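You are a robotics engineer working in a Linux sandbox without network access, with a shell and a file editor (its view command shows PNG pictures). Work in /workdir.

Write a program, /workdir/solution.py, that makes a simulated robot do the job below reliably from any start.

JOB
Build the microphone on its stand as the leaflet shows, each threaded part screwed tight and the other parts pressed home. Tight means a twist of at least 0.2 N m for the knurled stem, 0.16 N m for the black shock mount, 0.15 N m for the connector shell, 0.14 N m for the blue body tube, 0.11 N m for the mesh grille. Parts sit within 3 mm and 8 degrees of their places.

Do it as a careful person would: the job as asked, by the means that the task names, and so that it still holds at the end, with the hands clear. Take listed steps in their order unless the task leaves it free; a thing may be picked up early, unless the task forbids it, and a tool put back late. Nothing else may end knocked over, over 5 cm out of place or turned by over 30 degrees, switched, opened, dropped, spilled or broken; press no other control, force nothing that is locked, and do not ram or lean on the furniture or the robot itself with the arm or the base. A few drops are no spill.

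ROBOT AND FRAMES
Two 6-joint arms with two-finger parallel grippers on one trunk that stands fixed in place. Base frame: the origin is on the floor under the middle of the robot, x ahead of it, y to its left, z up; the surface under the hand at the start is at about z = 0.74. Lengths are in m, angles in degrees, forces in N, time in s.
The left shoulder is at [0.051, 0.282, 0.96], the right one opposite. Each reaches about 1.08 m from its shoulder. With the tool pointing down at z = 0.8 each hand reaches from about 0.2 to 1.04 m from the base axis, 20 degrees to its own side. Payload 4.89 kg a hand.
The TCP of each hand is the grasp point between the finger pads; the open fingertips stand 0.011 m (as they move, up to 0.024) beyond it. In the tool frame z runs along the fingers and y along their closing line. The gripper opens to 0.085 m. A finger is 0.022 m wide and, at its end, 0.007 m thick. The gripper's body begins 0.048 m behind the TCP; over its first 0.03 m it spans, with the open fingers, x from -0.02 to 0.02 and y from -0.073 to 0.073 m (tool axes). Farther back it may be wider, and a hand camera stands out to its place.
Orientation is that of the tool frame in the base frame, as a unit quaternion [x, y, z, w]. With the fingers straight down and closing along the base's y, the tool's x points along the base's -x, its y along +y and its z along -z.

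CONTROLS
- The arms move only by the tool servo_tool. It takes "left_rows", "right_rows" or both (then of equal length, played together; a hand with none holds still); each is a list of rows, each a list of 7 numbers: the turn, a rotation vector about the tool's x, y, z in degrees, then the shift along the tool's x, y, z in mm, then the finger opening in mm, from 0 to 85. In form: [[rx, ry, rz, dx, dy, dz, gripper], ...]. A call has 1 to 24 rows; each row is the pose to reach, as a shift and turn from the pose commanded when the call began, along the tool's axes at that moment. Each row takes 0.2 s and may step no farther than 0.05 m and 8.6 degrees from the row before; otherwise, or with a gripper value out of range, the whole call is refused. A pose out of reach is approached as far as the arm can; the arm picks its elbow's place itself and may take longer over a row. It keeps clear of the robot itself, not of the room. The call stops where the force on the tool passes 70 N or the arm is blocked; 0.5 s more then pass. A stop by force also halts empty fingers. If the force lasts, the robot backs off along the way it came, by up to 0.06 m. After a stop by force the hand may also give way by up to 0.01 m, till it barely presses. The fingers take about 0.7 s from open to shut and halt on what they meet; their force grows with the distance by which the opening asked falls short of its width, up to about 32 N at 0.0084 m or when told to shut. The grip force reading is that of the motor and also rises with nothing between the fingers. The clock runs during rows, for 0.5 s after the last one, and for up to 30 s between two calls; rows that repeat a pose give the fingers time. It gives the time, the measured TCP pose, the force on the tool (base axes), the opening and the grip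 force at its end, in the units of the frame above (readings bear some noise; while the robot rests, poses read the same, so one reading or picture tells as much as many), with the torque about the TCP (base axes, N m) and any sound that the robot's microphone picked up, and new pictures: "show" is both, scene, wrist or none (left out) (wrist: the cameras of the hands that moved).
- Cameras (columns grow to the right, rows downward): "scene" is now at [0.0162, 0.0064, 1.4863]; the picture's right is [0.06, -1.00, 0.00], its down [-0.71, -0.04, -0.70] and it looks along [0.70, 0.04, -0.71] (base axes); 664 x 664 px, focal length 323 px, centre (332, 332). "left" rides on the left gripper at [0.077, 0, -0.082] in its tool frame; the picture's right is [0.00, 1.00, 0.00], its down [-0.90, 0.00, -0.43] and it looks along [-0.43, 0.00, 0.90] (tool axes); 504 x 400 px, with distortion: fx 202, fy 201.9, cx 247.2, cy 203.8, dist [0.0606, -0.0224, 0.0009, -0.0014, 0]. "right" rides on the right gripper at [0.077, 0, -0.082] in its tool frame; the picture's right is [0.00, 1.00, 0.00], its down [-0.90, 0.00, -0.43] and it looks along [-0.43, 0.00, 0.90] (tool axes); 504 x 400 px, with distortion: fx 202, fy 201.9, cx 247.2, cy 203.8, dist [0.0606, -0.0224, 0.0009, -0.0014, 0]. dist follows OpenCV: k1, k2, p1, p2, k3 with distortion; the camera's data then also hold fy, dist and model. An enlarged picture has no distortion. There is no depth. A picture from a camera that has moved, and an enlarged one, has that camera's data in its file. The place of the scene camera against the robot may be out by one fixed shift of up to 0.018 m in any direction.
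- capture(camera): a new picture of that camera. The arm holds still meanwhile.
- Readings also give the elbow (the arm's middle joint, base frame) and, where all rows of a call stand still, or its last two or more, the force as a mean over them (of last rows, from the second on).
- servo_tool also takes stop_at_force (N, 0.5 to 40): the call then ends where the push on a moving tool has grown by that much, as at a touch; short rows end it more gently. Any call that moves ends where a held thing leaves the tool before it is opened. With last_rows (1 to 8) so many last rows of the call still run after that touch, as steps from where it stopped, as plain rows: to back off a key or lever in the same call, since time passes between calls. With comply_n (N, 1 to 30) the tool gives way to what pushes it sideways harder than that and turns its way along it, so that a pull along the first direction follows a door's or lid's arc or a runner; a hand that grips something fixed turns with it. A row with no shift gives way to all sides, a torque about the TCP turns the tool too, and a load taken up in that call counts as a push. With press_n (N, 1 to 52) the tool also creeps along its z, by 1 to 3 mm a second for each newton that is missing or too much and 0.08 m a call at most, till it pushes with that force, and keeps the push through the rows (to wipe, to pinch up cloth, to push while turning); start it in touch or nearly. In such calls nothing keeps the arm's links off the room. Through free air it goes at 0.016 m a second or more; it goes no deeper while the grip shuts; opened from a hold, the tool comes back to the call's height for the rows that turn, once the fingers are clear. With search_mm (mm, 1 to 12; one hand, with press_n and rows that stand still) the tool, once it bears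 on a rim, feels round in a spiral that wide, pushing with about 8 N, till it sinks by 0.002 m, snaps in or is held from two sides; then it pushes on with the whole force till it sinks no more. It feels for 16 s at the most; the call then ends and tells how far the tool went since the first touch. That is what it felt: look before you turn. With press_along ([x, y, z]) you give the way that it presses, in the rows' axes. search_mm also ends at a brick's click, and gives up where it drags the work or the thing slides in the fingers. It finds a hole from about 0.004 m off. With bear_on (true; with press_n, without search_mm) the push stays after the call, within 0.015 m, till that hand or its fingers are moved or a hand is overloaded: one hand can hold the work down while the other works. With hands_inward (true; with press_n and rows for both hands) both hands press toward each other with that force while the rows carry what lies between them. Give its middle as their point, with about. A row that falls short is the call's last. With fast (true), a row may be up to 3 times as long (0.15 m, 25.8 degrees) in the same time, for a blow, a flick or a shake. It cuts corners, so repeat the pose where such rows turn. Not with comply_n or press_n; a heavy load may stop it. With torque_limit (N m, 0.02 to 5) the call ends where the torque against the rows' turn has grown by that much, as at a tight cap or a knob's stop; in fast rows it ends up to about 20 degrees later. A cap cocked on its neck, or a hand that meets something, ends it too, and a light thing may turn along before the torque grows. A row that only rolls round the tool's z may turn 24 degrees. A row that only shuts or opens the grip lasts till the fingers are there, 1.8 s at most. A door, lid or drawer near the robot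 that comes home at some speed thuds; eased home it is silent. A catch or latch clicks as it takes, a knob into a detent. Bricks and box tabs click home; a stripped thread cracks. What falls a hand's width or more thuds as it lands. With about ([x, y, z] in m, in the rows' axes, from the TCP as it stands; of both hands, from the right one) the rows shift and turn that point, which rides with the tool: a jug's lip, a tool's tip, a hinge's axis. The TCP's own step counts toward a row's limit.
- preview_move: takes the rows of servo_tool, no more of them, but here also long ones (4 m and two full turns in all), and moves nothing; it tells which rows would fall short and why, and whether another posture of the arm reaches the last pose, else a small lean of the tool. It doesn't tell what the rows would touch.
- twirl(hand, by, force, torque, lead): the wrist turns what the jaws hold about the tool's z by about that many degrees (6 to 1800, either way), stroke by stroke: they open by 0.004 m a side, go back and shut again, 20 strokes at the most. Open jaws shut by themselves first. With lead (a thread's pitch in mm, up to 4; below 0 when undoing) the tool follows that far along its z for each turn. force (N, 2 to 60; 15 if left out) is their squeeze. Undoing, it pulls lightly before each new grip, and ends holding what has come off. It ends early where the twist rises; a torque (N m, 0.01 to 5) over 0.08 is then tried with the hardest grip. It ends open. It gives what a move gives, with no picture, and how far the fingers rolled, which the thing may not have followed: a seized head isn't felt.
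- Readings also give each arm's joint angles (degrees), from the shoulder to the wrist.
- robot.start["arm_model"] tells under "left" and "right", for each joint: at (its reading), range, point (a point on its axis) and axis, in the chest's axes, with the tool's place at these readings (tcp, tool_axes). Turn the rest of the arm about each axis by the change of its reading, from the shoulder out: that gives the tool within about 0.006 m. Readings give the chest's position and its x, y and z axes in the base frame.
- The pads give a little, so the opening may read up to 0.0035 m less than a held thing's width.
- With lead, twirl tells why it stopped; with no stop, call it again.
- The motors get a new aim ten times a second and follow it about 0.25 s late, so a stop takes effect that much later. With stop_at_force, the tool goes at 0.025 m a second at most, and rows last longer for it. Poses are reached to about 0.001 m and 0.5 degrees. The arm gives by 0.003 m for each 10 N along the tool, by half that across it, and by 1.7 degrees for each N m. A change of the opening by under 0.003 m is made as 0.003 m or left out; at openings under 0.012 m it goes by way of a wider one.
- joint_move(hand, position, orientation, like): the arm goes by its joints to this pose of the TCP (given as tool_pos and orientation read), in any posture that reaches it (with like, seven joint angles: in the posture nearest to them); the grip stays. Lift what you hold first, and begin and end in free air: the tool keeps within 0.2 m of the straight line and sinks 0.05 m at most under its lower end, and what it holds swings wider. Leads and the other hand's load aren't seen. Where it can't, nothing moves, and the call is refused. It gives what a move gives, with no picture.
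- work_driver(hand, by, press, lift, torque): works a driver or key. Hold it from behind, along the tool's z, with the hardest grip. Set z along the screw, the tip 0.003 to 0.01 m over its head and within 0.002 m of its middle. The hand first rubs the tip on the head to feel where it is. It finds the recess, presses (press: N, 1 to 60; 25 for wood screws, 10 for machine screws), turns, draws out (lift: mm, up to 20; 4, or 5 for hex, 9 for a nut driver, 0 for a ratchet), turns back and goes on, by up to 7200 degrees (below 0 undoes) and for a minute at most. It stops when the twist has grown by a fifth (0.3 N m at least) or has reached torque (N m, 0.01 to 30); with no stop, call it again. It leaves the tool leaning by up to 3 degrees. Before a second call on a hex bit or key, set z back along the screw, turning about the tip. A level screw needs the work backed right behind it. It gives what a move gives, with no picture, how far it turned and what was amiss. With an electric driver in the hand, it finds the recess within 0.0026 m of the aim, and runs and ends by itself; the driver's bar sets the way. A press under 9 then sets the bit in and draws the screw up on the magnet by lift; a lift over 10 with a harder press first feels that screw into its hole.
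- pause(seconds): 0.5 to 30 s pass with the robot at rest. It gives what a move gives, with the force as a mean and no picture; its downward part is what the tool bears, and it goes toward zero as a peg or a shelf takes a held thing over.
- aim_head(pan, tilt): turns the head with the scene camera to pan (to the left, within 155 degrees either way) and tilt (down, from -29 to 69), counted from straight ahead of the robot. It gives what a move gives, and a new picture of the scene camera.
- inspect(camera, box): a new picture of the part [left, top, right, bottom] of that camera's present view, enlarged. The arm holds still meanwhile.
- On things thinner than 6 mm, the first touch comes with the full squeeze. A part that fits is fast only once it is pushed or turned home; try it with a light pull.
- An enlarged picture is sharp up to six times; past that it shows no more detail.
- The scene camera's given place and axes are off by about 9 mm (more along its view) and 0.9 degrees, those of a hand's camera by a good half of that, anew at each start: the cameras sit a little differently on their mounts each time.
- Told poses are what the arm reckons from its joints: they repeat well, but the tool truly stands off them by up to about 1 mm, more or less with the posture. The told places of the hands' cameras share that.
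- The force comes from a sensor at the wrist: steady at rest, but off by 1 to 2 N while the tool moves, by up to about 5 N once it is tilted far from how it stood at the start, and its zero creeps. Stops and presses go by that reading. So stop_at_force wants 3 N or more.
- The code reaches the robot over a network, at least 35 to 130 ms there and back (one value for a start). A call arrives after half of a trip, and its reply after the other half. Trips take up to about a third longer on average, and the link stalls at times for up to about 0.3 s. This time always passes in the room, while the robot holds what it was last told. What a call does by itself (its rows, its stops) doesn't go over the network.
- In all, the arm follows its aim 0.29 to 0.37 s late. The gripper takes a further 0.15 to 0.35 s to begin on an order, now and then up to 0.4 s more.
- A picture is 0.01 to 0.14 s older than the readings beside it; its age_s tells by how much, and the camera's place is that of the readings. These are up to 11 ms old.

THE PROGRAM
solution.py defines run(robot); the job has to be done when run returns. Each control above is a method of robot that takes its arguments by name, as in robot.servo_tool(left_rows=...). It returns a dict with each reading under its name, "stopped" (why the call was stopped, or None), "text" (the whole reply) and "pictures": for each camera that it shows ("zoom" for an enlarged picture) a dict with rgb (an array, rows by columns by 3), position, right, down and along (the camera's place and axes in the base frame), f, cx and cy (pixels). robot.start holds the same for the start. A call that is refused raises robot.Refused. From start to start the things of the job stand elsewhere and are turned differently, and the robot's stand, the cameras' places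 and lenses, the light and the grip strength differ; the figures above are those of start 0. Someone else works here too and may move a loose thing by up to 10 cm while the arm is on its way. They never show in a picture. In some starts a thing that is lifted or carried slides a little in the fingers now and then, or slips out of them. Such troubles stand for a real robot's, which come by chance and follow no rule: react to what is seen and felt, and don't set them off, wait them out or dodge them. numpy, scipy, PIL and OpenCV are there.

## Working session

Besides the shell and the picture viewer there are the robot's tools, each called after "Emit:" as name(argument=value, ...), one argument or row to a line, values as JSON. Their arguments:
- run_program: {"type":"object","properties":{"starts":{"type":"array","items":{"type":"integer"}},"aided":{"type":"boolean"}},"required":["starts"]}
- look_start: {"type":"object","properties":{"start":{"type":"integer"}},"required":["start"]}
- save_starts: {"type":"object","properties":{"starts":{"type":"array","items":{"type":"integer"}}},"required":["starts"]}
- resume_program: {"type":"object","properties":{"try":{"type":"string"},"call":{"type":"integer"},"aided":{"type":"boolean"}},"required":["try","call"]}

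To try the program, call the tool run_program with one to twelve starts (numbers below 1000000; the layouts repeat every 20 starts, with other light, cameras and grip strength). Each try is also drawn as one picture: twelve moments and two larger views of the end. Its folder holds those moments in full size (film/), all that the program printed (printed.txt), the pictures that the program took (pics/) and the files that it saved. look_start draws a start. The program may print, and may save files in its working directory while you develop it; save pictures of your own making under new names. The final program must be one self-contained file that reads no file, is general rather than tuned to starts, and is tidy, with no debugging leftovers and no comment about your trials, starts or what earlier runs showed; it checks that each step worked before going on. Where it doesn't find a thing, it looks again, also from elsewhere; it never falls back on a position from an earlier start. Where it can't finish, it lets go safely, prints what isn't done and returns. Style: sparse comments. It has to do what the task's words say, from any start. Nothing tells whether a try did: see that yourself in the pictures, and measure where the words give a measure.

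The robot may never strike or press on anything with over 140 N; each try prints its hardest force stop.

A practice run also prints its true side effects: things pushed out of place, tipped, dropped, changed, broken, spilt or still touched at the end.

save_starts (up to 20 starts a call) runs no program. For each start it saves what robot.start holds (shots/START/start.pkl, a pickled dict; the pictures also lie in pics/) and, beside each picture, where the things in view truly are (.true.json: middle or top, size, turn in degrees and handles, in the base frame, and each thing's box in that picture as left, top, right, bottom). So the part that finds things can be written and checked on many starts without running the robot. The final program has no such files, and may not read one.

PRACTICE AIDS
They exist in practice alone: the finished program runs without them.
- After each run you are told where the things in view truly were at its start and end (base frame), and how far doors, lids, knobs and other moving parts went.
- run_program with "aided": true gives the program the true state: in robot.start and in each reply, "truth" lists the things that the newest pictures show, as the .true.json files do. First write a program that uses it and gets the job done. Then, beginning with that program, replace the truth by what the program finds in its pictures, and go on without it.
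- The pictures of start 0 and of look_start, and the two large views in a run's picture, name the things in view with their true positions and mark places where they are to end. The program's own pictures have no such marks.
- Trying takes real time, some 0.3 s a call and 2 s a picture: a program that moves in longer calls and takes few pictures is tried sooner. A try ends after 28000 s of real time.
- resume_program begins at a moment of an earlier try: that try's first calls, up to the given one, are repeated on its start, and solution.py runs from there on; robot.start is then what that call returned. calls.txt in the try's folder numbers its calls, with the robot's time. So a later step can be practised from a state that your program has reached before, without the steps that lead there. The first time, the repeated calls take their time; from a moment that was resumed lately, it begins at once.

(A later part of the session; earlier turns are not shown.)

```bash
cd /workdir; cat src/g_world.py
```

```text
# ---------------------------------------------------------------- the bench and what lies on it

TRUNK = [Solid(pose([-0.05, 0, 0.4]), [0.26, 0.6, 0.4]), Solid(pose([-0.02, 0, 1.2]), [0.04, 0.4]),
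         Solid(pose([-0.02, 0, 1.5]), [0.08, 0.06])]
SURROUNDINGS = [Solid(pose([0, 0.57, 0.5]), [2, 0.1, 1]), Solid(pose([1.17, 0, 0.5]), [0.1, 2, 1]),
                Solid(pose([-1.03, 0.1, 0]), [0.4, 0.4, 0.12])]
FLAT = [3, 3, FIXED, FIXED, FIXED, 5]
STEP = 4 * MM
POSSIBLE, LIKELY, SURE, PLAIN = 0.1, 0.3, 0.7, 1.1
PATIENCE = 400

Find = namedtuple("Find", "rating thing T centre")


class World:
    """Keeps the pose of every thing, and finds it out with the cameras."""

    def __init__(self, robot):
        self.robot, self.scene = robot, Eye()
        self.things = {name: Thing(name) for name in STANCES}
        self.bench, self.stack = Thing("bench"), self.things["foot"]
        left, right = self.hands = [Hand(robot, name, self) for name in ("left", "right")]
        left.other, right.other = right, left

    def known(self, ignore=()):
        return [thing for thing in self.things.values() if thing.T is not None and thing not in ignore]

    def missing(self):
        return [thing for thing in self.things.values()
                if thing.T is None and all(hand.held is not thing for hand in self.hands)]

    def placed(self, *ignore):
        return self.bench.placed()[1:] + [piece for thing in self.known(ignore) for piece in thing.placed()]

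    def solids(self, ignore=()):
        return (TRUNK + [solid.at(self.bench.T) for solid in SURROUNDINGS + self.bench.solids[1:]]
                + [solid.at(thing.T) for thing in self.known(ignore) for solid in thing.solids])

    def distance(self, points, ignore=()):
        return np.min([solid.distance(points) for solid in self.solids(ignore)], axis=0)

    def height(self, points, radii=0.0):
        """How far balls stay above the board or the table."""
        local = np.abs((points - pos(self.bench.T)) @ rot(self.bench.T))
        beyond = np.maximum(local[..., 0] - BOARD_HALF[0], local[..., 1] - BOARD_HALF[1])
        return points[..., 2] - radii - np.where(beyond < radii + 4 * MM, BOARD, TABLE)

    def below(self, points):
        return points - np.multiply.outer(self.height(points), EZ)

    def runway(self, thing):
        """How far a part could roll or creep before it tips over the board's edge."""
        if thing is self.stack or self.on_stack(thing):
            return np.inf
        inside = BOARD_HALF - np.abs(apply(inv(self.bench.T), thing.centre()[None])[0, :2])
        if not thing.round or abs(thing.tilt - 90) > 20:
            return inside[1] + 0.02
        return np.min(inside / np.maximum(np.abs(unit(np.cross(axis_of(thing.T), EZ) @ rot(self.bench.T))[:2]), 0.5))

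    def hands_for(self, point, first=None):
        return sorted(self.hands, key=lambda hand: (hand is not first, -point[1] * hand.chain.mirror[1]))

    def begin(self):
        for hand in self.hands:
            hand.follow([shifted(hand.aim, EZ * 0.06), hand.home])
        self.find_bench()
        for _ in range(5):
            try:
                return self.first_survey()
            except Trouble as trouble:
                print(f"foot: {trouble}")
        raise Trouble("the foot can't be found")

    def first_survey(self):
        """Finds the foot, sets all cameras right by it, and then finds the other parts."""
        tiles = self.tiles()
        self.find_in_holder(tiles)
        self.find_foot(tiles)
        wide = [self.calibrate(hand) for hand in self.hands]
        for span in (0.04, 0.02, 0.008, 0.004):
            fit(wide, self.bench, [20, 20, FIXED, FIXED, FIXED, 1.5], span, self.placed()[len(self.bench.pieces) - 1:])
        both = Thing("bench")
        both.T = self.bench.T
        both.add("foot", inv(self.bench.T) @ self.stack.T)
        for span, play in ((0.05, 12), (0.025, 8), (0.008, 5), (0.003, 3)):
            fit(tiles, both, [FIXED] * 6, span, eye_play=[play] * 3 + [play / 10] * 3)
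        self.things[POP].T = None
        self.find_rest(tiles)

    def find_foot(self, views):
        self.stack.T = None
        for x in (None, 0, -0.22, 0.22):
            if x is not None:
                point = pos(self.bench.T @ pose([x, -0.07, 0]))
                views = self.look(self.hands_for(point)[0], point, 0.3, 1, 0.25)
                self.learn_mat(views[0])
            self.accept(self.find(views, self.stack, STANCES["foot"], self.places()), LIKELY)
            if self.stack.T is not None:
                return
        raise Trouble("the foot is not on the bench")

    def find_bench(self):
        starts = pose([0, 0, BOARD], turn(EZ, np.arange(-114, -65, 2.0)))
        for pan in (None, 0, 20, -20):
            reply = self.robot.capture(camera="scene") if pan is None else self.robot.aim_head(pan=pan, tilt=50)
            view = View(reply["pictures"]["scene"], self.scene)
            if search([view], self.bench, starts, grid(0.35, 0.35, 0.008) + [0.7, 0, 0], 0.008, grain=40) > 0.25:
                for span in (0.015, 0.006):
                    fit([view], self.bench, [15, 15, FIXED, FIXED, FIXED, 2], span, eye_play=[0.1, 0.1, 8, 1, 1, 1])
                return self.learn_mat(view)
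        raise Trouble("the work board is not in sight")

    def learn_mat(self, view):
        points = apply(self.bench.T, grid(*(BOARD_HALF - 0.04), 0.01))
        u, v = view.project(points[view.sees(points, self.placed())]).astype(int).T
        view.eye.mat = np.median(view.rgb[v, u], axis=0)

    def calibrate(self, hand):
        """Learns from views of the foot how a hand's camera truly sits; returns a wide view of the bench."""
        foot, others = self.stack, self.placed(self.stack)
        views = self.look(hand, foot.centre(), 0.135, 4, 0.11, foot) + self.look(hand, foot.centre(), 0.12, 2, 0.22, foot)
        hand.eye.fix, start, places = np.eye(4), foot.T, []
        for view in views[:4]:
            search([view], foot, start[None], grid(0.06, 0.06, STEP), STEP, others, grain=20)
            places.append(pos(foot.T))
        foot.T = pose(np.mean(places, axis=0), rot(start))
        for span in (0.016, 0.008, 0.003, 0.002, 0.001):
            if span == 0.002:
                self.find_socket(views)
            match = fit(views, foot, [8, 8, FIXED, FIXED, FIXED, 2], span, others, eye_play=[4, 4, 5, 0.6, 0.6, 0.6])
        if np.median(match) < 0.3:
            foot.lose()
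        wide = hand.picture(foot.centre(), 1.0)
        self.learn_mat(wide)
        return wide

    def find_socket(self, views):
        poses = self.stack.T @ pose(R=turn(EZ, np.arange(0, 360, 2.0)))
        choose(views, self.stack, poses, PIECES["foot"][2:], self.placed(self.stack))

    def places(self):
        return self.below(apply(self.bench.T, grid(0.48, 0.285, STEP)))

    def tiles(self):
        """Enlarged views from the head that together cover the bench."""
        for hand in self.hands:
            hand.park()
        whole, tiles = View(self.robot.capture(camera="scene")["pictures"]["scene"], self.scene), []
        for x in (-0.32, 0, 0.32):
            for y in (-0.17, 0.11):
                uv = whole.project(apply(self.bench.T, Box("mat", (420, 350, 60), (x / MM, y / MM, 30)).hull()))
                middle, half = (uv.min(axis=0) + uv.max(axis=0)) / 2, max(np.ptp(uv, axis=0).max() / 2, 55)
                box = np.clip(np.r_[middle - half, middle + half], 0, np.tile(whole.size, 2)).astype(int)
                tiles.append(View(self.robot.inspect(camera="scene", box=box.tolist())["pictures"]["zoom"], self.scene))
        return tiles

    def survey(self):
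        """Finds anew every thing that isn't held; what the head can't see is taken to be where it was."""
        tiles = self.tiles()
        for thing in self.things.values():
            thing.seen_by = None
        for thing in [thing for thing in self.known() if not self.still_there(tiles, thing)]:
            thing.T, thing.hint = None, thing.centre()
        self.find_rest(tiles)

    def still_there(self, tiles, thing):
        view, others, T = facing_view(tiles, thing.centre()), self.placed(thing), thing.T
        if self.on_stack(thing) or view.sees(view.surface(thing, T)[0], others).mean() < 0.4:
            return True
        search([view], thing, T[None], grid(0.006, 0.006, 2 * MM), 2 * MM, others)
        there = self.rating([view], thing, fit([view], thing, FLAT, 2 * MM, others)) > LIKELY
        thing.T = T
        return there

    def on_stack(self, thing):
        stack = self.stack
        return thing is not stack and stack.T is not None and stack.distance(pos(inv(stack.T) @ thing.T)) < 0.012 < (
            self.height(pos(thing.T)))

    def find_rest(self, tiles):
        """Finds what is missing; the hands look where the head is unsure, then where it can't see, then all over.

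        The longer they look in vain, the weaker a find may be."""
        places = self.places()
        local = apply(inv(self.bench.T), places)
        likely = np.where((np.abs(local[:, 0]) < BOARD_HALF[0]) & (local[:, 1] < 0.08), 1.0, 0.05)
        unvisited, end, finds = np.ones(len(places), bool), time.process_time() + PATIENCE, []
        for count in range(30):
            if count < 10 and (count == 0 or all(thing.hint is None for thing in self.missing())):
                self.note_hints(self.find_all(tiles, places[unvisited]))
            if not self.missing() or time.process_time() > end:
                break
            if hinted := next((thing for thing in self.missing() if thing.hint is not None), None):
                point, hinted.hint = self.below(hinted.hint), None
            else:
                seen = np.any([self.shown(tile, places) for tile in tiles], axis=0)
                weights = likely * unvisited * np.where(seen, 0.03, 1) * (self.distance(places + EZ * 0.01) > 0.01)
                weights = weights.reshape(-1, len(np.unique(local[:, 0].round(4))))
                point = places[ndimage.gaussian_filter(weights, 0.03 / STEP).argmax()]
            unvisited &= norm(places - point) > 0.03
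            try:
                views = self.look(self.hands_for(point)[0], point + EZ * 0.015, 0.13, 1, 0.15)
            except Trouble:
                continue
            new = self.find_all(views, places)
            self.note_hints([find for find in new if find.rating > 0.45 and norm(find.centre - point) > 0.06
                             and all(norm(find.centre - old.centre) > 0.03 for old in finds)])
            finds += new
            self.accept(finds, SURE - 0.04 * count)
            unvisited &= ~self.shown(views[0], places, 0.035)
        self.accept(finds, LIKELY)

    def shown(self, view, places, margin=0.015):
        others = self.placed()
        return np.all([view.sees(places + EZ * 0.015 + way * margin, others) for way in (EX, -EX, EY, -EY)], axis=0)

    def find_all(self, views, places):
        """Looks for each missing thing, first as it most likely rests; returns the finds, sure or not."""
        if self.things[POP] in self.missing():
            self.find_in_holder(views)
        finds = []
        for kinds in (slice(0, 1), slice(1, None)):
            for thing in self.missing():
                finds += self.find(views, thing, STANCES[thing.name][kinds], places)
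            self.accept(finds, SURE)
        return finds

    def accept(self, finds, least):
        for find in sorted(finds, key=lambda find: -find.rating):
            if find.rating >= least and find.thing.T is None and self.has_room(find.thing, find.centre):
                find.thing.T, find.thing.hint = find.T, None

    def note_hints(self, finds):
        for find in sorted(finds, key=lambda find: find.rating):
            if find.thing.T is None and self.has_room(find.thing, find.centre):
                find.thing.hint = find.centre

    def has_room(self, thing, centres):
        return self.distance(centres) > 0.35 * np.ptp(thing.hull, axis=0).min()

    def holder(self):
        return self.bench.T @ pose([*HOLDER * MM, 2 * MM])

    def find_in_holder(self, views):
        pop = self.things[POP]
        pop.T = self.holder()
        view, others = facing_view(views, pop.centre()), self.placed(pop)
        search([view], pop, pop.T[None], grid(0.016, 0.016, 2 * MM), 2 * MM, others)
        if self.rating([view], pop, fit([view], pop, FLAT, 4 * MM, others)) < LIKELY:
            pop.T = None

    def find(self, views, thing, tilts, places):
        """Searches the places for a thing, each in the view that shows it best; returns the best find, if any."""
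        if not tilts:
            return []
        others, starts = self.placed(), thing.stances(tilts, 12)
        lift = thing.centre(starts).mean(axis=0)
        places = places[self.has_room(thing, places + lift)]
        owners = np.abs([view.project(places + lift) / view.size - 0.5 for view in views]).max(axis=-1).argmin(axis=0)
        scores = np.full(len(places), -2.0)
        for k, view in enumerate(views):
            own = np.flatnonzero(owners == k)
            own = own[np.isinf(first_hit(view.blockers + others, pos(view.T), places[own] + lift - pos(view.T))[0])]
            scores[own] = rate(view, thing, starts, places[own], STEP, loose=True).max(axis=0)
        best, found = LIKELY, None
        for _ in range(8):
            j = scores.argmax()
            if scores[j] < -0.6 or best > PLAIN:
                break
            scores[norm(places - places[j]) < 0.012] = -2
            rating = self.locate([views[owners[j]]], thing, tilts, places[j], max(0.006, thing.reach / 10))
            rating -= 0.15 * sum(norm(thing.centre() - place) < 0.015 for place in thing.refuted)
            if rating > best:
                best, found = rating, thing.T
        thing.T, finds = None, [] if found is None else [Find(best, thing, found, thing.centre(found))]
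        self.accept(finds, PLAIN)
        return finds

    def locate(self, views, thing, tilts, place, half):
        """Fits a resting thing near a place; returns how well it fits."""
        others = self.placed(thing)
        search(views, thing, thing.stances(tilts, 6), place + grid(half, half, 2 * MM), 2 * MM, others)
        fit(views, thing, FLAT, 3 * MM, others)
        if thing.name in ENDS and abs(thing.tilt - 90) < 20:
            middle, marks = ENDS[thing.name]
            choose(views, thing, [thing.T, thing.T @ pose([0, 0, 2 * middle * MM], turn(EY, 180))], marks, others)
        if thing.name == POP and abs(axis_of(thing.T, 1)[2]) > 0.9:
            ring = pose(pos(thing.placed()[-1][1]))
            poses = ring @ pose(R=turn(EZ, np.arange(0, 360, 3.0))) @ inv(ring) @ thing.T
            choose(views, thing, poses, PIECES["blade"], others)
        return self.rating(views, thing, fit(views, thing, FLAT, 1.5 * MM, others))

    def rating(self, views, thing, match):
        """Under 0.3 by chance, and about 1 or more where a loose thing is plainly at its pose."""
        others, centre = self.placed(thing), thing.centre()
        if thing.name == POP and thing.tilt < 20:
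            return 2.5 * np.mean(match) - 0.65
        evidence = [view.evidence(thing, thing.T, max(2, round(MM / view.pixel(centre))), STILL,
                                  view.blockers + others, 16, loose=True) for view in views]
        return np.mean(evidence) + np.mean(match) + FAINT.get(thing.name, 0)

    def look(self, hand, point, radius, count=2, distance=0.07, thing=None):
        """Views of a point from different sides, with the tool as upright and near as may be."""
        leans = [(0, EX)] + [(lean, turn(EZ, bearing)[0]) for lean in (20, 40) for bearing in range(0, 360, 45)]
        R = np.concatenate([turn(axis, lean) @ turn(EZ, np.arange(0, 360, 30.0)) @ DOWN for lean, axis in leans])
        aims = [(x, 0, distance + more) for x in (0, 0.06) for more in (0, 0.035, 0.08, 0.14)]
        poses = np.concatenate([pose(point - R @ aim, R) for aim in aims])
        costs = np.repeat([10 * x + 12 * (z - distance) for x, _, z in aims], len(R))
        costs = costs + angle_between(axis_of(poses), -EZ) / 15
        eyes, others = pos(poses @ CAMERA), self.placed(thing)
        for offset in 0.3 * min(radius, 0.05) * np.array([EX, -EX, EY, -EY]):
            costs += first_hit(others, point + offset, eyes - point - offset)[0] < 1
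        if thing is not None:
            costs += 4 * (first_hit(thing.placed(), point, eyes - point)[0] < 1) * (thing.distance(
                apply(inv(thing.T), point[None]))[0] > 0)
        views, hand.opening = [], WIDEST
        for _ in range(count):
            total = costs + 0.3 * hand.effort(poses) + 3 * hand.distrust(poses)
            for view in views:
                total += 3 * np.exp(-(angle_between(eyes - point, pos(view.T) - point) / 32) ** 2)
            T = next((T for T in free_poses(hand, poses[np.argsort(total)], 0.012) if hand.route(T)), None)
            if T is None:
                raise Trouble(f"the {hand.name} hand has no place to look from")
            hand.travel(T)
            views.append(hand.picture(point, radius))
        return views

    def sight(self, hand, thing):
        """Measures a loose part from close by."""
        before, centre, tilt = thing.T, thing.centre(), thing.tilt
        views = self.look(hand, centre, thing.reach + 0.02, 2, max(thing.reach, 0.05) + centre[2] - BOARD, thing)
        stances, finds = STANCES[thing.name], [(POSSIBLE, None)]
        for tilts in ([stance for stance in stances if abs(abs(stance) - tilt) < 25] or stances, stances):
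            rating = self.locate(views, thing, tilts, self.below(centre), 0.018)
            finds.append((rating, thing.T))
            for span in (6 * MM, 3 * MM, 1.5 * MM):
                match = fit(views, thing, [3, 3, 3, 6, 6, 3], span, self.placed(thing))
            overhangs = np.ptp(self.below(apply(thing.T, thing.hull))[:, 2]) > MM
            if overhangs or gap(finds[-1][1], thing.T)[1] > 3:
                finds.append((self.rating(views, thing, match) + (0.05 if overhangs else -0.1), thing.T))
            if rating > SURE:
                break
        thing.T = max(finds, key=lambda find: find[0])[1]
        if thing.T is None:
            thing.T = before
            thing.lose()
        thing.seen_by = hand if norm((thing.centre() - centre)[:2]) < 0.012 else None

    def sight_foot(self, hand):
        """Measures where the foot stands and how it is turned."""
        foot = pos(self.stack.T) + EZ * 0.02
        views = self.look(hand, foot, 0.11, 2, 0.09 + 0.5 * self.stack.hull[:, 2].max())
        self.sight_stack(hand, views, 0.014)
        self.find_socket(views)
        fit(views, self.stack, FLAT, 2 * MM, self.placed(self.stack))

    def sight_stack(self, hand, views, half=0.008):
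        stack, others = self.stack, self.placed(self.stack)
        search(views, stack, stack.T[None], grid(half, half, 2 * MM), 2 * MM, others, grain=30)
        for span in (3 * MM, 1.5 * MM):
            match = fit(views, stack, [3, 3, FIXED, FIXED, FIXED, 1], span, others)
        if np.mean(match) < 0.25:
            stack.lose()
        stack.seen_by = hand


def facing_view(views, point):
    return min(views, key=lambda view: np.abs(view.project(point) / view.size - 0.5).max())


def free_poses(hand, poses, room):
    for i in range(0, len(poses), 100):
        yield from poses[i:i + 100][hand.clearance(poses[i:i + 100]) > room]
```

```bash
cd /workdir; cat src/h_plan.py
```

```text
# ---------------------------------------------------------------- choosing grasps and places

# The ways to hold a part: the line along which the fingers close (None: any way across its axis),
# the width there, and the heights at which they may touch, in mm.
GRIPS = {
    "damper": [(None, 42, (4.6,))],
    "stem": [(None, 26, (14, 21)), (EZ, 38, (19,))],
    "mount": [(None, 55, (26,))],
    "shell": [(None, 48, (20,))],
    "transformer": [(None, 34, (9,))],
    "circuit board": [(EX, 30, (14, 24, 34, 44)), (EY, 2, (43,)), (EZ, 49, (24.5,))],
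    "tube": [(None, 47.8, (25, 40, 55, 70))],
    "deck": [(None, 22, (14,)), (None, 44, (7,))],
    "capsule": [(EX, 32, (26,)), (EY, 10, (26,)), (EZ, 42, (21,)),
                *((turn(EY, angle) @ EX, 32, (26,)) for angle in (-40, -20, 20, 40))],
    "grille": [(None, 50.3, (22, 36, 50, 62)), (EZ, 71.5, (35.75,))],
    POP: [(EX, 9.5, (115, 140))],
}

# Where on the pad the part may lie: to the side and behind the fingertip in mm, and the cost of that.
PADS = [(0, 14, 0), (0, 8, 0.3), (0, 4, 0.8), (6, 5, 1), (-6, 5, 1), (8.5, 2.5, 1.6), (-8.5, 2.5, 1.6)]
APPROACH = 0.045
STEEPEST = 72
GOOD = 5

Grasp = namedtuple("Grasp", "T width opening cost")
Move = namedtuple("Move", "cost hand thing grasp goal")


def grasps(thing):
    """Batches of tool poses in the thing's frame that leave it untouched but for the pads, with their costs."""
    if thing.name == POP:
        yield from grasps_from_above(thing)
    for line, width, heights in GRIPS[thing.name]:
        lines = turn(EZ, np.arange(0, 360, 15.0))[:, 0] if line is None else [line, -line]
        R = np.concatenate([swing(EY, y) @ turn(EY, np.arange(0, 360, 10.0)) for y in lines])
        R = R[angle_between(R[:, :, 2] @ rot(thing.T).T, -EZ) < STEEPEST]
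        for height in heights:
            for x, depth, cost in PADS:
                T = pose(EZ * height * MM - R @ [x * MM, 0, fingertip(width * MM) - depth * MM], R)
                balls = np.vstack([finger_balls((width + 3) * MM), hand_balls(width * MM)])
                free = (thing.distance(apply(T, balls[:, :3])) - balls[:, 3]).min(axis=-1) > 0.5 * MM
                slant = np.abs(axis_of(thing.T @ T[free], 1)[:, 2])
                yield T[free], width * MM, cost + 4 * slant + abs(height * MM - thing.middle[2]) / 0.03 + (line is EZ)


def grasps_from_above(thing):
    joint = next(joint for joint in JOINTS if joint.name == thing.name)
    # The round parts have sixteen flat sides. Held by two of them, they don't spin in the fingers.
    spins = np.arange(11.25, 360, 22.5) if joint.line is None else np.array([0, 180.0])
    T = pose(EZ * (joint.tips * MM + fingertip(joint.width * MM)), turn(EZ, spins) @ DOWN)
    if thing.name == POP:
        # The hand leans, so that its camera sees past the ring to the blade.
        pads = pose([0, 0, fingertip(joint.width * MM) - 0.017])
        T = T @ pads @ pose(R=turn(EY, -16)) @ inv(pads)
    return [(T, joint.width * MM, np.zeros(len(T)))]


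def seating_grasps(thing):
    """The grasps by which a part can go straight to its seat. The pop screen can't stand, so it may also be lying."""
    if thing.tilt < 20:
        return grasps_from_above(thing)
    batches = grasps(thing) if thing.name == POP else []
    return [(T[ok], width, costs[ok] + lean_cost(T[ok])) for T, width, costs in batches
            for ok in [(angle_between(axis_of(T), -EZ) < 65) & (axis_of(T, 0)[:, 2] < 0)]]


def passable(hand, poses, width, spare, ignore, margin=12 * MM):
    """Which of the tool poses the hand can go to, grip at and rise from."""
    ok, opening = np.arange(len(poses)), min(width + spare, WIDEST)
    for move, gape in ((poses, opening), (poses, width), (poses @ pose([0, 0, -APPROACH]), opening),
                       (poses @ pose([0, 0, -APPROACH / 2]), opening), (shifted(poses, EZ * 0.03), width),
                       (shifted(poses, EZ * 0.065), width)):
        if len(ok):
            ok = ok[hand.clearance(move[ok], gape, ignore, margin) > 0]
    return ok


def lean_cost(T):
    return (angle_between(axis_of(T), -EZ) / 45) ** 2


def feasible(hand, thing, batches, ignore=()):
    """The grasps that the hand can take the thing by, the best first."""
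    found = []
    for T, width, costs in batches:
        tools, left = thing.T @ T, np.arange(len(T))
        costs = costs + lean_cost(tools) + 0.2 * hand.effort(tools) + 2 * hand.distrust(tools)
        for spare, margin, dearer in ((0.006, 2 * MM, 3), (0.006, 12 * MM, 1), (0.012, 12 * MM, 0)):
            ok = left[passable(hand, tools[left], width, spare, (thing, *ignore), margin)]
            found += [Grasp(T[i], width, min(width + spare, WIDEST), costs[i] + dearer) for i in ok]
            left = ok
    best = {grasp.T.tobytes(): grasp for grasp in found}
    return sorted(best.values(), key=lambda grasp: grasp.cost)


def free_spots(world, thing, avoid=None, count=10):
    """Places on the board with room for a hand all round, near the thing and the stand, and their costs."""
    spots = apply(world.bench.T, grid(*(BOARD_HALF - 0.035 - thing.reach / 2), 0.02))
    room = np.min([world.distance(spots + EZ * z, (thing,)) - radius
                   for z, radius in ((0.01, 0.045 + thing.reach / 2), (0.1, 0.1), (0.2, 0.14))], axis=0)
    costs = 25 * np.maximum(-room, 0) + norm(spots - thing.centre()) + 0.5 * norm(spots - pos(world.stack.T))
    costs[world.distance(spots + EZ * 0.01, (thing,)) < min(thing.reach, 0.05) + 0.008] = np.inf
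    if avoid is not None:
        costs[norm(spots - avoid) < norm(thing.centre() - avoid) + 0.04] = np.inf
    chosen = []
    while len(chosen) < count and np.isfinite(costs.min()):
        chosen.append((spots[costs.argmin()], costs.min()))
        costs[norm(spots - chosen[-1][0]) < 0.07] = np.inf
    return chosen


def fit_to_rest(rest, options):
    """Those of the grasps with which a thing can be set down in a pose, the best first."""
    usable = [grasp._replace(cost=grasp.cost + lean_cost(rest @ grasp.T)) for grasp in options
              if angle_between(axis_of(rest @ grasp.T), -EZ) < STEEPEST
              and apply(rest @ grasp.T, finger_corners(grasp.width))[:, 2].min() > 0.7 * MM]
    balls = {width: hand_balls(width + 0.012) for width in {grasp.width for grasp in usable}}
    usable = [grasp for grasp in usable
              if np.all(apply(rest @ grasp.T, balls[grasp.width][:, :3])[:, 2] > balls[grasp.width][:, 3] + 3 * MM)]
    return sorted(usable, key=lambda grasp: grasp.cost)


def goals_for(world, thing, tilt, avoid=None):
    """Poses to put a thing down in, and their costs, which are high where it couldn't be taken on from there."""
    rests, spots, now = thing.resting(tilt, np.arange(0, 360, 20)), free_spots(world, thing, avoid), thing.T
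    # A part that is laid down may be let go from just over the board, which allows a deeper grasp.
    drop = EZ * 3 * MM * bool(tilt)
    goals = np.array([shifted(rest, spot + drop) for spot, _ in spots for rest in rests]).reshape(-1, 4, 4)
    thing.T = rests[0]
    onward = [Grasp(T, width, width, cost) for batch, width, costs in (grasps if tilt else grasps_from_above)(thing)
              for T, cost in zip(batch, costs)]
    thing.T = now
    if tilt:
        onward = fit_to_rest(thing.resting(0, [0])[0], fit_to_rest(rests[0], onward))
    prospects = np.full(len(goals), 9.0)
    for grasp in onward[:12] if tilt else onward[::len(onward) // 2]:
        for hand in world.hands:
            left = np.flatnonzero(prospects > grasp.cost - onward[0].cost)
            ok = passable(hand, goals[left] @ grasp.T, grasp.width, 0.02, (thing,), 0.02)
            prospects[left[ok]] = grasp.cost - onward[0].cost
    points = apply(goals, thing.balls[::3, :3])
    overhangs = np.any(np.abs(apply(inv(world.bench.T), points)[..., :2]) > BOARD_HALF, axis=(1, 2))
    prospects[overhangs | (world.distance(points, (thing,)).min(axis=1) < 0.008)] = np.inf
    return goals, prospects + np.repeat([cost for _, cost in spots], len(rests))


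def plan_move(hand, thing, options, goals, costs):
    """The best way to bring a thing to one of the goals with one of the grasps."""
    best = None
    ranked = fit_to_rest(shifted(goals[0], -EZ * BOARD), options) if len(goals) else []
    for grasp in ranked[:10] + ranked[10:130:4]:
        left = np.flatnonzero(grasp.cost + costs < (best.cost - 0.3 if best else np.inf))
        ok = left[passable(hand, goals[left] @ grasp.T, grasp.width, 0.012, (thing,))]
        if len(ok):
            turns = np.abs(hand.chain.inverse(goals[ok] @ grasp.T)[0] - hand.chain.inverse(thing.T @ grasp.T)[0])
            i = ok[np.argmin(costs[ok] + turns.max(axis=-1) / 360 + hand.distrust(goals[ok] @ grasp.T))]
            best = Move(grasp.cost + costs[i], hand, thing, grasp, goals[i])
    return best


def stopovers(thing):
    """The tilts to put a part down in if it can't be stood up. One that can't lie rights itself from half way."""
    if thing.name == POP:
        return [90 if abs(axis_of(thing.T, 1)[2]) > 0.5 else -79]
    return [tilt for tilt in STANCES[thing.name] if abs(tilt - 90) < 10] or [40] if thing.tilt > 45 else []


def best_move(world, thing, avoid=None):
    """The best way to stand a thing up at a free spot, or else to lay it where it can be stood up."""
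    options = [(hand, feasible(hand, thing, grasps(thing))) for hand in world.hands_for(thing.centre(), thing.seen_by)]
    moves = []
    for tilt in [0] * (thing.name != POP) + stopovers(thing) if any(found for _, found in options) else []:
        goals, costs = goals_for(world, thing, tilt, avoid)
        costs += (3.5 + 3 * thing.moves) * bool(tilt)
        moves += [plan_move(hand, thing, found, goals, costs + 0.5 * rank) for rank, (hand, found) in enumerate(options)]
        if any(move and move.cost < GOOD for move in moves):
            break
    return min(filter(None, moves), key=lambda move: move.cost, default=None)


def clearing_move(world, point, spare):
    """A move that takes one of the parts nearest to a point away from it."""
    loose = [thing for thing in world.known((spare, world.stack)) if thing.name != POP]
    for thing in sorted(loose, key=lambda thing: norm(thing.centre() - point) - thing.reach + 0.05 * thing.moves)[:3]:
        if norm(thing.centre() - point) - thing.reach < 0.16 and (move := best_move(world, thing, point)):
            return move
    return None


def move_without(world, part, other):
    T, other.T = other.T, None
    move, other.T = best_move(world, part), T
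    return move


def freeing_move(world, part):
    """A move of the part itself, or of a neighbour if that makes it much easier."""
    move, pop = best_move(world, part), world.things[POP]
    if move and move.cost < 2 * GOOD:
        return move
    other = clearing_move(world, part.centre(), part)
    after = other and move_without(world, part, other.thing)
    if move:
        return other if after and after.cost < move.cost - 2 else move
    if not after and pop is not part and pop.T is not None and move_without(world, part, pop):
        return best_move(world, pop, part.centre()) or other
    return other
```

```bash
cd /workdir; cat src/i_job.py
```

```text
# ---------------------------------------------------------------- the job

SQUEEZE = 0.011
LEAD = 1.0
STROKE = 120


class Job:
    def __init__(self, robot):
        self.world, self.todo = World(robot), list(JOINTS)

    def do(self):
        self.world.begin()
        while self.todo:
            self.insist(self.todo[0])
            self.todo.pop(0)

    def insist(self, joint):
        for attempt in range(9):
            try:
                if attempt:
                    self.let_go(keep=POP)
                    self.world.survey()
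                self.secure()
                return self.build_in(joint)
            except Exception as trouble:
                print(f"{joint.name}: {trouble}")
            if len(self.world.things[joint.name].refuted) > 4:
                raise Trouble(f"the {joint.name} can't be found")
        raise Trouble(f"the {joint.name} would not go in")

    def secure(self):
        """Moves the parts that lie so near the board's edge that they could fall."""
        world = self.world
        for thing in sorted(world.known(), key=world.runway):
            for _ in range(5):
                if thing.moves or world.runway(thing) >= 0.03:
                    break
                if move := best_move(world, thing):
                    self.carry_out(move)
                elif thing.seen_by is None:
                    world.sight(world.hands_for(thing.centre())[0], thing)

    def seat(self, joint, height=None):
        aside = -SOCKET if joint.name == POP else 0
        return self.world.stack.T @ pose(np.array([0, aside, joint.seat if height is None else height]) * MM)

    def over_seat(self, joint, T):
        """How far a pose of the part lies beside its seat, and above it."""
        offset = pos(T) - pos(self.seat(joint))
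        return norm(offset[:2]), offset[2]

    def build_in(self, joint):
        world, part = self.world, self.world.things[joint.name]
        if world.stack.T is None:
            raise Trouble("the foot is nowhere to be seen")
        if hand := next((hand for hand in world.hands if hand.held is part), None):
            world.sight_foot(hand.other)
            hand.other.park()
        else:
            hand, grasp = self.prepare(joint, part)
            self.take(hand, part, grasp)
        beside, above = self.over_seat(joint, hand.pose @ hand.hold)
        snapped = False
        if beside > 3 * MM or above > (joint.inside - joint.seat) * MM:
            self.lift(hand)
            snapped = self.mate(hand, joint)
        sure = self.screw(hand, joint) if joint.twist else self.push_home(hand, joint) or snapped
        if joint.name == POP and not sure:
            self.note_rim(hand, joint)
            if not hand.feel(shifted(hand.aim, EZ * 0.016), 0.7 * MM):
                raise Trouble("the blade did not snap in")
        self.release(hand, part, self.seat(joint, joint.rest))
        self.verify(hand, joint, part, (4 if sure else 2) * MM)
        world.stack.add(part.name, inv(world.stack.T) @ self.seat(joint))
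        del world.things[part.name]

    def prepare(self, joint, part):
        """Gets the part to stand where it can be taken from above; returns the hand and the grasp."""
        world, turned = self.world, not joint.keyed
        for _ in range(24):
            if part.T is None:
                part.T = self.seat(joint, joint.rest)
            hand, grasp = self.from_above(joint, part)
            if hand is None and part.seen_by is None:
                self.sight_part(world.hands_for(part.centre())[0], part)
            elif hand is None:
                self.carry_out(self.next_move(joint, part))
            elif not turned:
                world.sight_foot(hand)
                turned, world.stack.seen_by = True, None
            elif world.stack.seen_by is not hand:
                point = pos(self.seat(joint, joint.rim))
                world.sight_stack(hand, world.look(hand, point, 0.05))
            elif part.seen_by is not hand:
                self.sight_part(hand, part)
            else:
                return hand, grasp
        raise Trouble(f"the {part.name} can't be got ready")

    def sight_part(self, hand, part):
        if self.world.on_stack(part) or (part.name == POP and part.tilt < 20):
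            self.sight_upright(hand, part)
        else:
            self.world.sight(hand, part)

    def sight_upright(self, hand, part):
        """Measures a part that sticks in something."""
        world, others = self.world, self.world.placed(part)
        top = part.hull[:, 2].max()
        radius = min(part.reach, 0.05)
        point = apply(part.T, EZ[None] * max(top - radius, top / 2))[0]
        views = world.look(hand, point, radius + 0.025, 2, 0.05 + min(radius, top / 2), part)
        start, found = part.T, []
        for aside, lean in ((0, FIXED), (8, 3))[not world.on_stack(part):]:
            shifts = np.concatenate([grid(aside * MM, aside * MM, 2 * MM) + EZ * z * MM for z in range(-8, 13, 2)])
            search(views, part, start[None], shifts, 2 * MM, others, grain=int(part.reach / radius * 12))
            for span in (4 * MM, 2 * MM, MM):
                match = fit(views, part, [0.5 + aside / 3] * 2 + [3, lean, lean, 3], span, others)
            found.append((np.mean(match) + 0.1 * (aside == 0), part.T))
        match, part.T = max(found, key=lambda find: find[0])
        if match < 0.3:
            part.lose()
        part.seen_by = hand

    def top_grasps(self, part):
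        ignore = (self.world.stack,) * bool(self.world.on_stack(part))
        for hand in self.world.hands_for(part.centre(), part.seen_by):
            yield from ((hand, grasp) for grasp in feasible(hand, part, seating_grasps(part), ignore))

    def from_above(self, joint, part):
        """A hand and an upright grasp that serve both to take the part and to set it in."""
        seats = part.T[None] if self.world.on_stack(part) and joint.twist else None
        return next(((hand, grasp) for hand, grasp in self.top_grasps(part)
                     if self.seat_for(hand, joint, inv(grasp.T), seats) is not None), (None, None))

    def next_move(self, joint, part):
        """The next move toward building a part in: of the part itself, or of another that is in the way."""
        world, move = self.world, None
        if any(self.top_grasps(part)):
            move = clearing_move(world, pos(self.seat(joint)), part)
        move = move or freeing_move(world, part)
        if move is None:
            raise Trouble(f"no hand can get at the {part.name}")
        return move

    def seat_for(self, hand, joint, hold, seats=None):
        """The part's seat, turned so that the hand has the most room there."""
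        if seats is None:
            seats = self.seat(joint) @ pose(R=turn(EZ, np.arange(0, 360, 180.0 if joint.keyed else 15.0)))
        tools, ignore = seats @ inv(hold), (self.world.things[joint.name], self.world.stack)[:1 + (joint.name != POP)]
        moves = [shifted(tools, EZ * rise) for rise in (0, 0.04, 0.09)]
        moves += [tools @ pose(R=turn(EZ, roll)) for roll in range(20, STROKE + 21, 30) if joint.twist]
        held, hand.held = hand.held, None
        room = np.min([hand.clearance(T, min(joint.width * MM + 0.02, WIDEST), ignore) for T in moves], axis=0)
        room[np.abs(hand.chain.inverse(moves[-1])[0] - hand.chain.inverse(tools)[0]).max(axis=-1) > 180] = 0
        hand.held = held
        costs = hand.effort(tools) + hand.distrust(tools) - 200 * np.minimum(room, 0.012)
        return seats[np.where(room > 0, costs, np.inf).argmin()] if room.max() > 0 else None

    def take(self, hand, part, grasp):
        T = part.T @ grasp.T
        hand.travel(T @ pose([0, 0, -APPROACH]), grasp.opening)
        hand.settle(hand.aim)
        part.seen_by = None
        if hand.feel(T, 4 * MM) and gap(hand.pose, T)[0] > 2.5 * MM:
            hand.fail(f"something is in the way of the fingers at the {part.name}")
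        hand.rest()
        hold = squared(inv(hand.pose) @ part.T, inv(grasp.T), part)
        hand.grip(grasp.width - SQUEEZE)
        if not -6 * MM < hand.width - grasp.width < 2.5 * MM:
            hand.fail(f"the fingers did not get hold of the {part.name}")
        view, T = self.hold_view(hand, part, hold), hand.pose @ hold
        shifts = np.outer(np.arange(-14, 15) * MM, unit(np.cross(axis_of(hand.pose, 1), EZ)))
        scores = rate(view, part, T[None], shifts, MM, view.blockers + self.world.placed(part), 16)[0]
        if scores.max() > scores[norm(shifts) < 3.5 * MM].max() + 0.15:
            raise Trouble(f"the {part.name} has moved")
        hand.held, hand.hold, part.T = part, hold, None
        hand.imprint, hand.down = view.imprint(part, T), -EZ @ rot(hand.pose)

    def lift(self, hand):
        if hand.feel(shifted(hand.aim, EZ * 0.03), 3 * MM, 12):
            hand.fail(f"the {hand.held.name} doesn't come free")

    @staticmethod
    def hold_view(hand, part, hold):
        return hand.picture(part.centre(hand.pose @ hold), min(part.reach + 0.015, 0.06))

    def check_hold(self, hand, touched=False):
        """Takes note if the part has slid in the fingers, or turned after a touch; tells by what angle it turned."""
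        if len(hand.imprint[0]) < 30 or (hand.held.name == POP and by_the_ring(hand.hold)):
            return 0
        view, down = self.hold_view(hand, hand.held, hand.hold), -EZ @ rot(hand.pose)
        ways = unit(np.linspace(hand.down, down, 1 + 2 * (angle_between(hand.down, down) > 15)) * [1, 0, 1])
        slides = (np.arange(-10 if touched else -2, 41)[:, None, None] * 0.4 * MM * ways).reshape(-1, 3)
        angles = 2.4 * np.sinh(np.linspace(-3, 3, 41)) if touched else np.zeros(1)
        pads = pose([0, 0, fingertip(hand.width) - 0.01])
        turned = pads @ pose(R=turn(EY, angles)) @ inv(pads) @ hand.hold
        scores = np.array([view.likeness(hand.imprint, hand.pose @ shifted(T, slides)) for T in turned])
        if not touched:
            shifts = slides @ rot(hand.pose).T
            scores += 0.4 * rate(view, hand.held, hand.pose @ turned, shifts, MM, view.blockers, 30)
        scores -= 0.05 * np.tanh(2 * np.abs(angles))[:, None] + 0.002 * np.abs(angles)[:, None]
        scores -= 0.03 * np.tanh(norm(slides) / MM) + 0.003 * norm(slides) / MM
        i, j = np.unravel_index(scores.argmax(), scores.shape)
        hand.hold, hand.down = shifted(turned[i], slides[j]), down
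        if not touched:
            hand.imprint = view.imprint(hand.held, hand.pose @ hand.hold)
        return abs(angles[i])

    def check_stack(self, hand):
        """Makes sure, with the part over it, that the stand hasn't been moved."""
        stack, T = self.world.stack, self.world.stack.T
        view = hand.picture(pos(T) + EZ * 0.03, 0.11)
        others = self.world.placed(stack) + hand.held.placed(hand.pose @ hand.hold)
        before = fit([view], stack, [FIXED] * 6, MM, others)[0]
        search([view], stack, T[None], grid(0.03, 0.03, 2 * MM), 2 * MM, others, grain=30)
        match = fit([view], stack, [3, 3, FIXED, FIXED, FIXED, 1], 3 * MM, others)[0]
        moved, stack.T = gap(stack.T, T)[0], T
        if max(before, match) < 0.2 or (moved > 2.5 * MM and match > before + 0.08):
            raise Trouble("the stand has been moved")

    def carry_out(self, move):
        """Moves a thing as planned, or first has a close look at it, after which the plan may change."""
        hand, thing = move.hand, move.thing
        if thing.seen_by is not hand:
            return self.sight_part(hand, thing)
        thing.moves += abs(thing.tilt - angle_between(axis_of(move.goal), EZ)) < 45
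        self.take(hand, thing, move.grasp)
        self.lift(hand)
        self.put_down(hand, move.goal)

    def put_down(self, hand, goal):
        planned = goal @ inv(hand.hold)
        hand.travel(shifted(planned, EZ * 0.025))
        self.check_hold(hand)
        T = goal @ inv(hand.hold)
        hand.line(shifted(T, EZ * 0.02))
        if not hand.feel(shifted(T, EZ * 3 * MM), 3 * MM):
            hand.feel(shifted(T, -EZ * (4 * MM + max(0, pos(T)[2] - pos(planned)[2]))), 0.7 * MM, 4)
        self.release(hand, hand.held, goal)

    def release(self, hand, part, T):
        hand.held = None
        hand.grip(max(hand.opening, hand.width + 0.012 * (hand.opening < hand.width - MM)))
        hand.rest(0.8)
        part.T, part.seen_by = T, None
        hand.line(hand.aim @ pose([0, 0, -APPROACH]), 0.008)

    def mate(self, hand, joint):
        """Brings the held part over its seat and feels for the way in: touch, rise, shift a little, touch again.

        Tells whether the part has snapped home already."""
        seat = self.seat_for(hand, joint, hand.hold)
        if seat is None:
            raise Trouble("the hand has no room over the stand")
        rim, depth = shifted(seat, EZ * (joint.rim - joint.seat) * MM), (joint.rim - joint.inside) * MM

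        def over(offset):
            return shifted(rim @ inv(hand.hold), offset)

        def where():
            return pos(hand.pose @ hand.hold) - pos(rim)

        def check():
            nonlocal doubt
            if joint.name == POP and -3 * MM < where()[2] < 0.02:
                self.note_rim(hand, joint, doubt)
                doubt = -EZ
            elif self.check_hold(hand, touched=True) > 3:
                raise Trouble("the part has turned in the fingers")

        doubt = -EZ
        if joint.name == POP:
            doubt = self.see_blade(hand, over(EZ * 0.025), -axis_of(self.world.stack.T, 1))
            hand.travel(over(EZ * 0.025))
        else:
            hand.travel(over(EZ * (BOARD + self.world.stack.hull[:, 2].max() - pos(rim)[2] + 0.02)))
            self.check_stack(hand)
            self.check_hold(hand)
        if hand.feel(over(EZ * 0.014), 4 * MM):
            check()
            raise Trouble("the part met something above its place")
        hand.settle(over(EZ * 0.012))
        hand.rest()
        bias, field = where() * [1, 1, 0], grid(4 * MM, 4 * MM, 0.1 * MM)
        belief = 1 / (1 + (norm(field) / (0.8 * MM)) ** 2) ** 2
        hand.feel(over(EZ * 3 * MM - bias), 2 * MM)
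        for count in range(45):
            if where()[2] > (4.5 if count == 0 else 1.2) * MM or (count == 1 and joint.name == POP):
                check()
            if where()[2] > 4.5 * MM:
                raise Trouble("the part met something above its place")
            guess = field[ndimage.gaussian_filter(belief.reshape(81, 81), 3).argmax()]
            T = over(guess - bias + EZ * (1.5 * MM + max(where()[2], 0) * (count > 0)))
            hand.servo([shifted(hand.aim, EZ * max(0, pos(T)[2] - pos(hand.aim)[2])),
                        shifted(T, np.array([1.5, -1.5, 1]) * MM), T])
            hand.touch(-EZ * (where()[2] + depth + 1.5 * MM), 0.3 * MM, 3.5)
            landed = where()
            if landed[2] > -depth and joint.nudge and hand.press(joint.nudge * (1 + count / 40)):
                return True
            if where()[2] < -depth:
                check()
            if where()[2] < -depth:
                return False
            bias += (landed - guess) * [1, 1, 0] / (count + 2)
            away = norm((field - landed)[:, :2]) / MM
            belief *= 1 - 0.9 / (1 + np.exp(np.minimum((away - 0.4) / 0.05, 50)))
            if landed[2] < -2.2 * MM:
                belief *= 0.1 + np.exp(-(away / 0.7) ** 2)
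        hand.fail("the part found no way in")

    def see_blade(self, hand, T, outward):
        """Measures the far end of the pop screen against the foot, from a pose beside it.

        Returns the line along which its place is still in doubt."""
        poses = shifted(T, 0.075 * turn(EZ, np.array([0, 40, -40, 80, -80])) @ outward)
        hand.travel(poses[np.minimum(hand.clearance(poses), 0.015).argmax()])
        self.check_stack(hand)
        self.check_hold(hand)
        stack, held = self.world.stack, hand.pose @ hand.hold
        blade, foot = Thing("blade"), Thing("foot")
        others = stack.placed()[len(foot.pieces):] + hand.held.placed(held)[len(blade.pieces):]
        roll = FIXED if by_the_ring(hand.hold) else 6
        for thing, start, point, radius, play, spin in ((blade, held, pos(held) + EZ * 0.02, 0.03, 6, roll),
                                                        (foot, stack.T, pos(stack.T) + 0.05 * outward, 0.07, 2, FIXED)):
            views, starts = [hand.picture(point, radius)], start @ pose(R=turn(EZ, np.arange(-3, 4) * spin))
            search(views, thing, starts, grid(play * MM, play * MM, MM), MM, others, grain=50)
            for span in (2 * MM, MM):
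                match = fit(views, thing, [play, play, FIXED, FIXED, FIXED, spin], span, others)[0]
            thing.T = thing.T if match > 0.3 else start
        hand.hold = inv(hand.pose) @ shifted(blade.T, pos(stack.T) - pos(foot.T))
        hand.imprint = (apply(inv(hand.pose @ hand.hold) @ held, hand.imprint[0]), *hand.imprint[1:])
        return -EZ if blade.T is held else pos(blade.T) - pos(hand.pose @ CAMERA)

    def note_rim(self, hand, joint, way=-EZ):
        """Shifts the pop screen's reckoned place in the hand along a line, so that its blade bears on the socket."""
        held = hand.pose @ hand.hold
        above = pos(held)[2] - pos(self.seat(joint, joint.rim))[2]
        hand.hold = inv(hand.pose) @ shifted(held, -above * way / way[2])

    def above_seat(self, hand, joint):
        return self.over_seat(joint, hand.pose @ hand.hold)[1]

    def push_home(self, hand, joint):
        """Tells whether the part was heard to snap in."""
        hand.feel(shifted(hand.aim, -EZ * max(self.above_seat(hand, joint) + MM, MM)), MM)
        snapped = hand.heard("snap")
        for force in (joint.push, joint.push + 8):
            snapped |= hand.press(force, 10)
            if snapped or self.above_seat(hand, joint) < 0.5 * MM:
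                break
        return snapped

    def screw(self, hand, joint):
        """Runs the thread down and tightens it; tells whether it took as many turns as it should."""
        hand.feel(shifted(hand.aim, -EZ * max(self.above_seat(hand, joint) - MM, MM)), 0.7 * MM, 4)
        slid = pos(hand.hold)[2] - joint.tips * MM - fingertip(joint.width * MM)
        part, start, hand.held, turned, firm = hand.held, rot(hand.pose), None, 0, 0
        part.T = self.seat(joint, joint.rest)
        for stroke in range(7):
            rolled, resisted = hand.twirl(STROKE, LEAD)
            self.roll_back(hand, start, max(slid, 0) * (stroke == 0))
            turned += rolled
            if resisted:
                break
        for _ in range(20):
            # A quick stroke springs back from the thread's end, so the last strokes are slow ones.
            slow = resisted
            rolled, resisted = self.stroke(hand, joint, *((1, joint.twist) if slow else (4, 0.16)))
            turned += rolled
            firm = firm + (1 + slow) * resisted if slow or resisted else 0
            if slow and firm >= 4:
                return turned > 800
        raise Trouble("the thread did not get tight")

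    @staticmethod
    def roll_back(hand, R, sink=0.0):
        T = pose(pos(hand.aim) - EZ * sink, R)
        hand.servo(between(hand.aim, T, int(gap(hand.aim, T)[1] / 8) + 1))

    def stroke(self, hand, joint, step, torque):
        """Turns with the hardest grip; returns the angle turned and whether the torque was reached."""
        start, opening = rot(hand.aim), hand.opening
        hand.grip(joint.width * MM - SQUEEZE)
        reached = hand.servo(hand.aim @ pose(R=turn(EZ, np.arange(1, 25.0) * step)), torque_limit=torque)
        rolled = norm(rotvec(start.T @ rot(hand.aim)))
        hand.grip(opening)
        self.roll_back(hand, start)
        return rolled, reached

    def verify(self, hand, joint, part, tolerance):
        part.T = self.seat(joint)
        self.sight_upright(hand, part)
        beside, above = self.over_seat(joint, part.T)
        if beside > 3 * MM or not -4 * MM < above < tolerance or part.tilt > 5:
            raise Trouble(f"it sits {beside / MM:.1f} mm beside and {above / MM:.1f} mm above its place")
        self.world.stack.seen_by = None

    def let_go(self, keep=None):
        """Puts down what a hand holds and gets the fingers clear."""
        for hand in self.world.hands:
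            if hand.held is None:
                if gap(hand.aim, hand.home)[0] > 0.01 and hand.clearance(hand.aim[None])[0] < 0.01:
                    hand.grip(hand.width + 0.008)
                    hand.feel(hand.aim @ pose([0, 0, -APPROACH]), 4 * MM, 10)
            elif hand.feel(shifted(hand.aim, EZ * 0.03), 3 * MM, 12):
                self.release(hand, hand.held, hand.pose @ hand.hold)
            elif hand.held.name != keep:
                self.put_down(hand, self.resting_place(hand))

    def resting_place(self, hand):
        part, grasp = hand.held, Grasp(inv(hand.hold), hand.width, hand.width + 0.012, 0)
        if part.name == POP and by_the_ring(hand.hold):
            return self.world.holder()
        part.T, hand.held = hand.pose @ hand.hold, None
        moves = [plan_move(hand, part, [grasp], *goals_for(self.world, part, tilt))
                 for tilt in [0] * (part.name != POP) + list(STANCES[part.name])]
        hand.held, part.T = part, None
        if not any(moves):
            raise Trouble(f"there is no place to put the {part.name} down")
        return next(filter(None, moves)).goal


def by_the_ring(hold):
    """Whether the pop screen is held by its ring's faces rather than by its stick."""
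    return abs(hold[1, 1]) > 0.7


def squared(hold, planned, part):
    """The part's pose in the hand once the pads have centred it."""
    if len(GRIPS[part.name]) and GRIPS[part.name][0][0] is None and abs(axis_of(planned)[1]) < 0.5:
        R = swing(axis_of(hold), axis_of(hold) * [1, 0, 1]) @ rot(hold)
    else:
        line = EY @ rot(planned)
        R = swing(rot(hold) @ line, EY) @ rot(hold)
    contact = apply(inv(planned), np.array([[0, 0, fingertip(0.03) - 0.008]]))[0]
    p = apply(hold, contact[None])[0] * [1, 0, 1]
    return pose(p - R @ contact, R)


def run(robot):
    job = Job(robot)
    try:
        job.do()
    except Exception as trouble:
        print(f"Stopped: {trouble}. Not built in: {', '.join(joint.name for joint in job.todo)}.")
    try:
        job.let_go()
        for hand in job.world.hands:
            hand.park()
    except Exception as trouble:
        print(f"The hands are not clear: {trouble}.")
```

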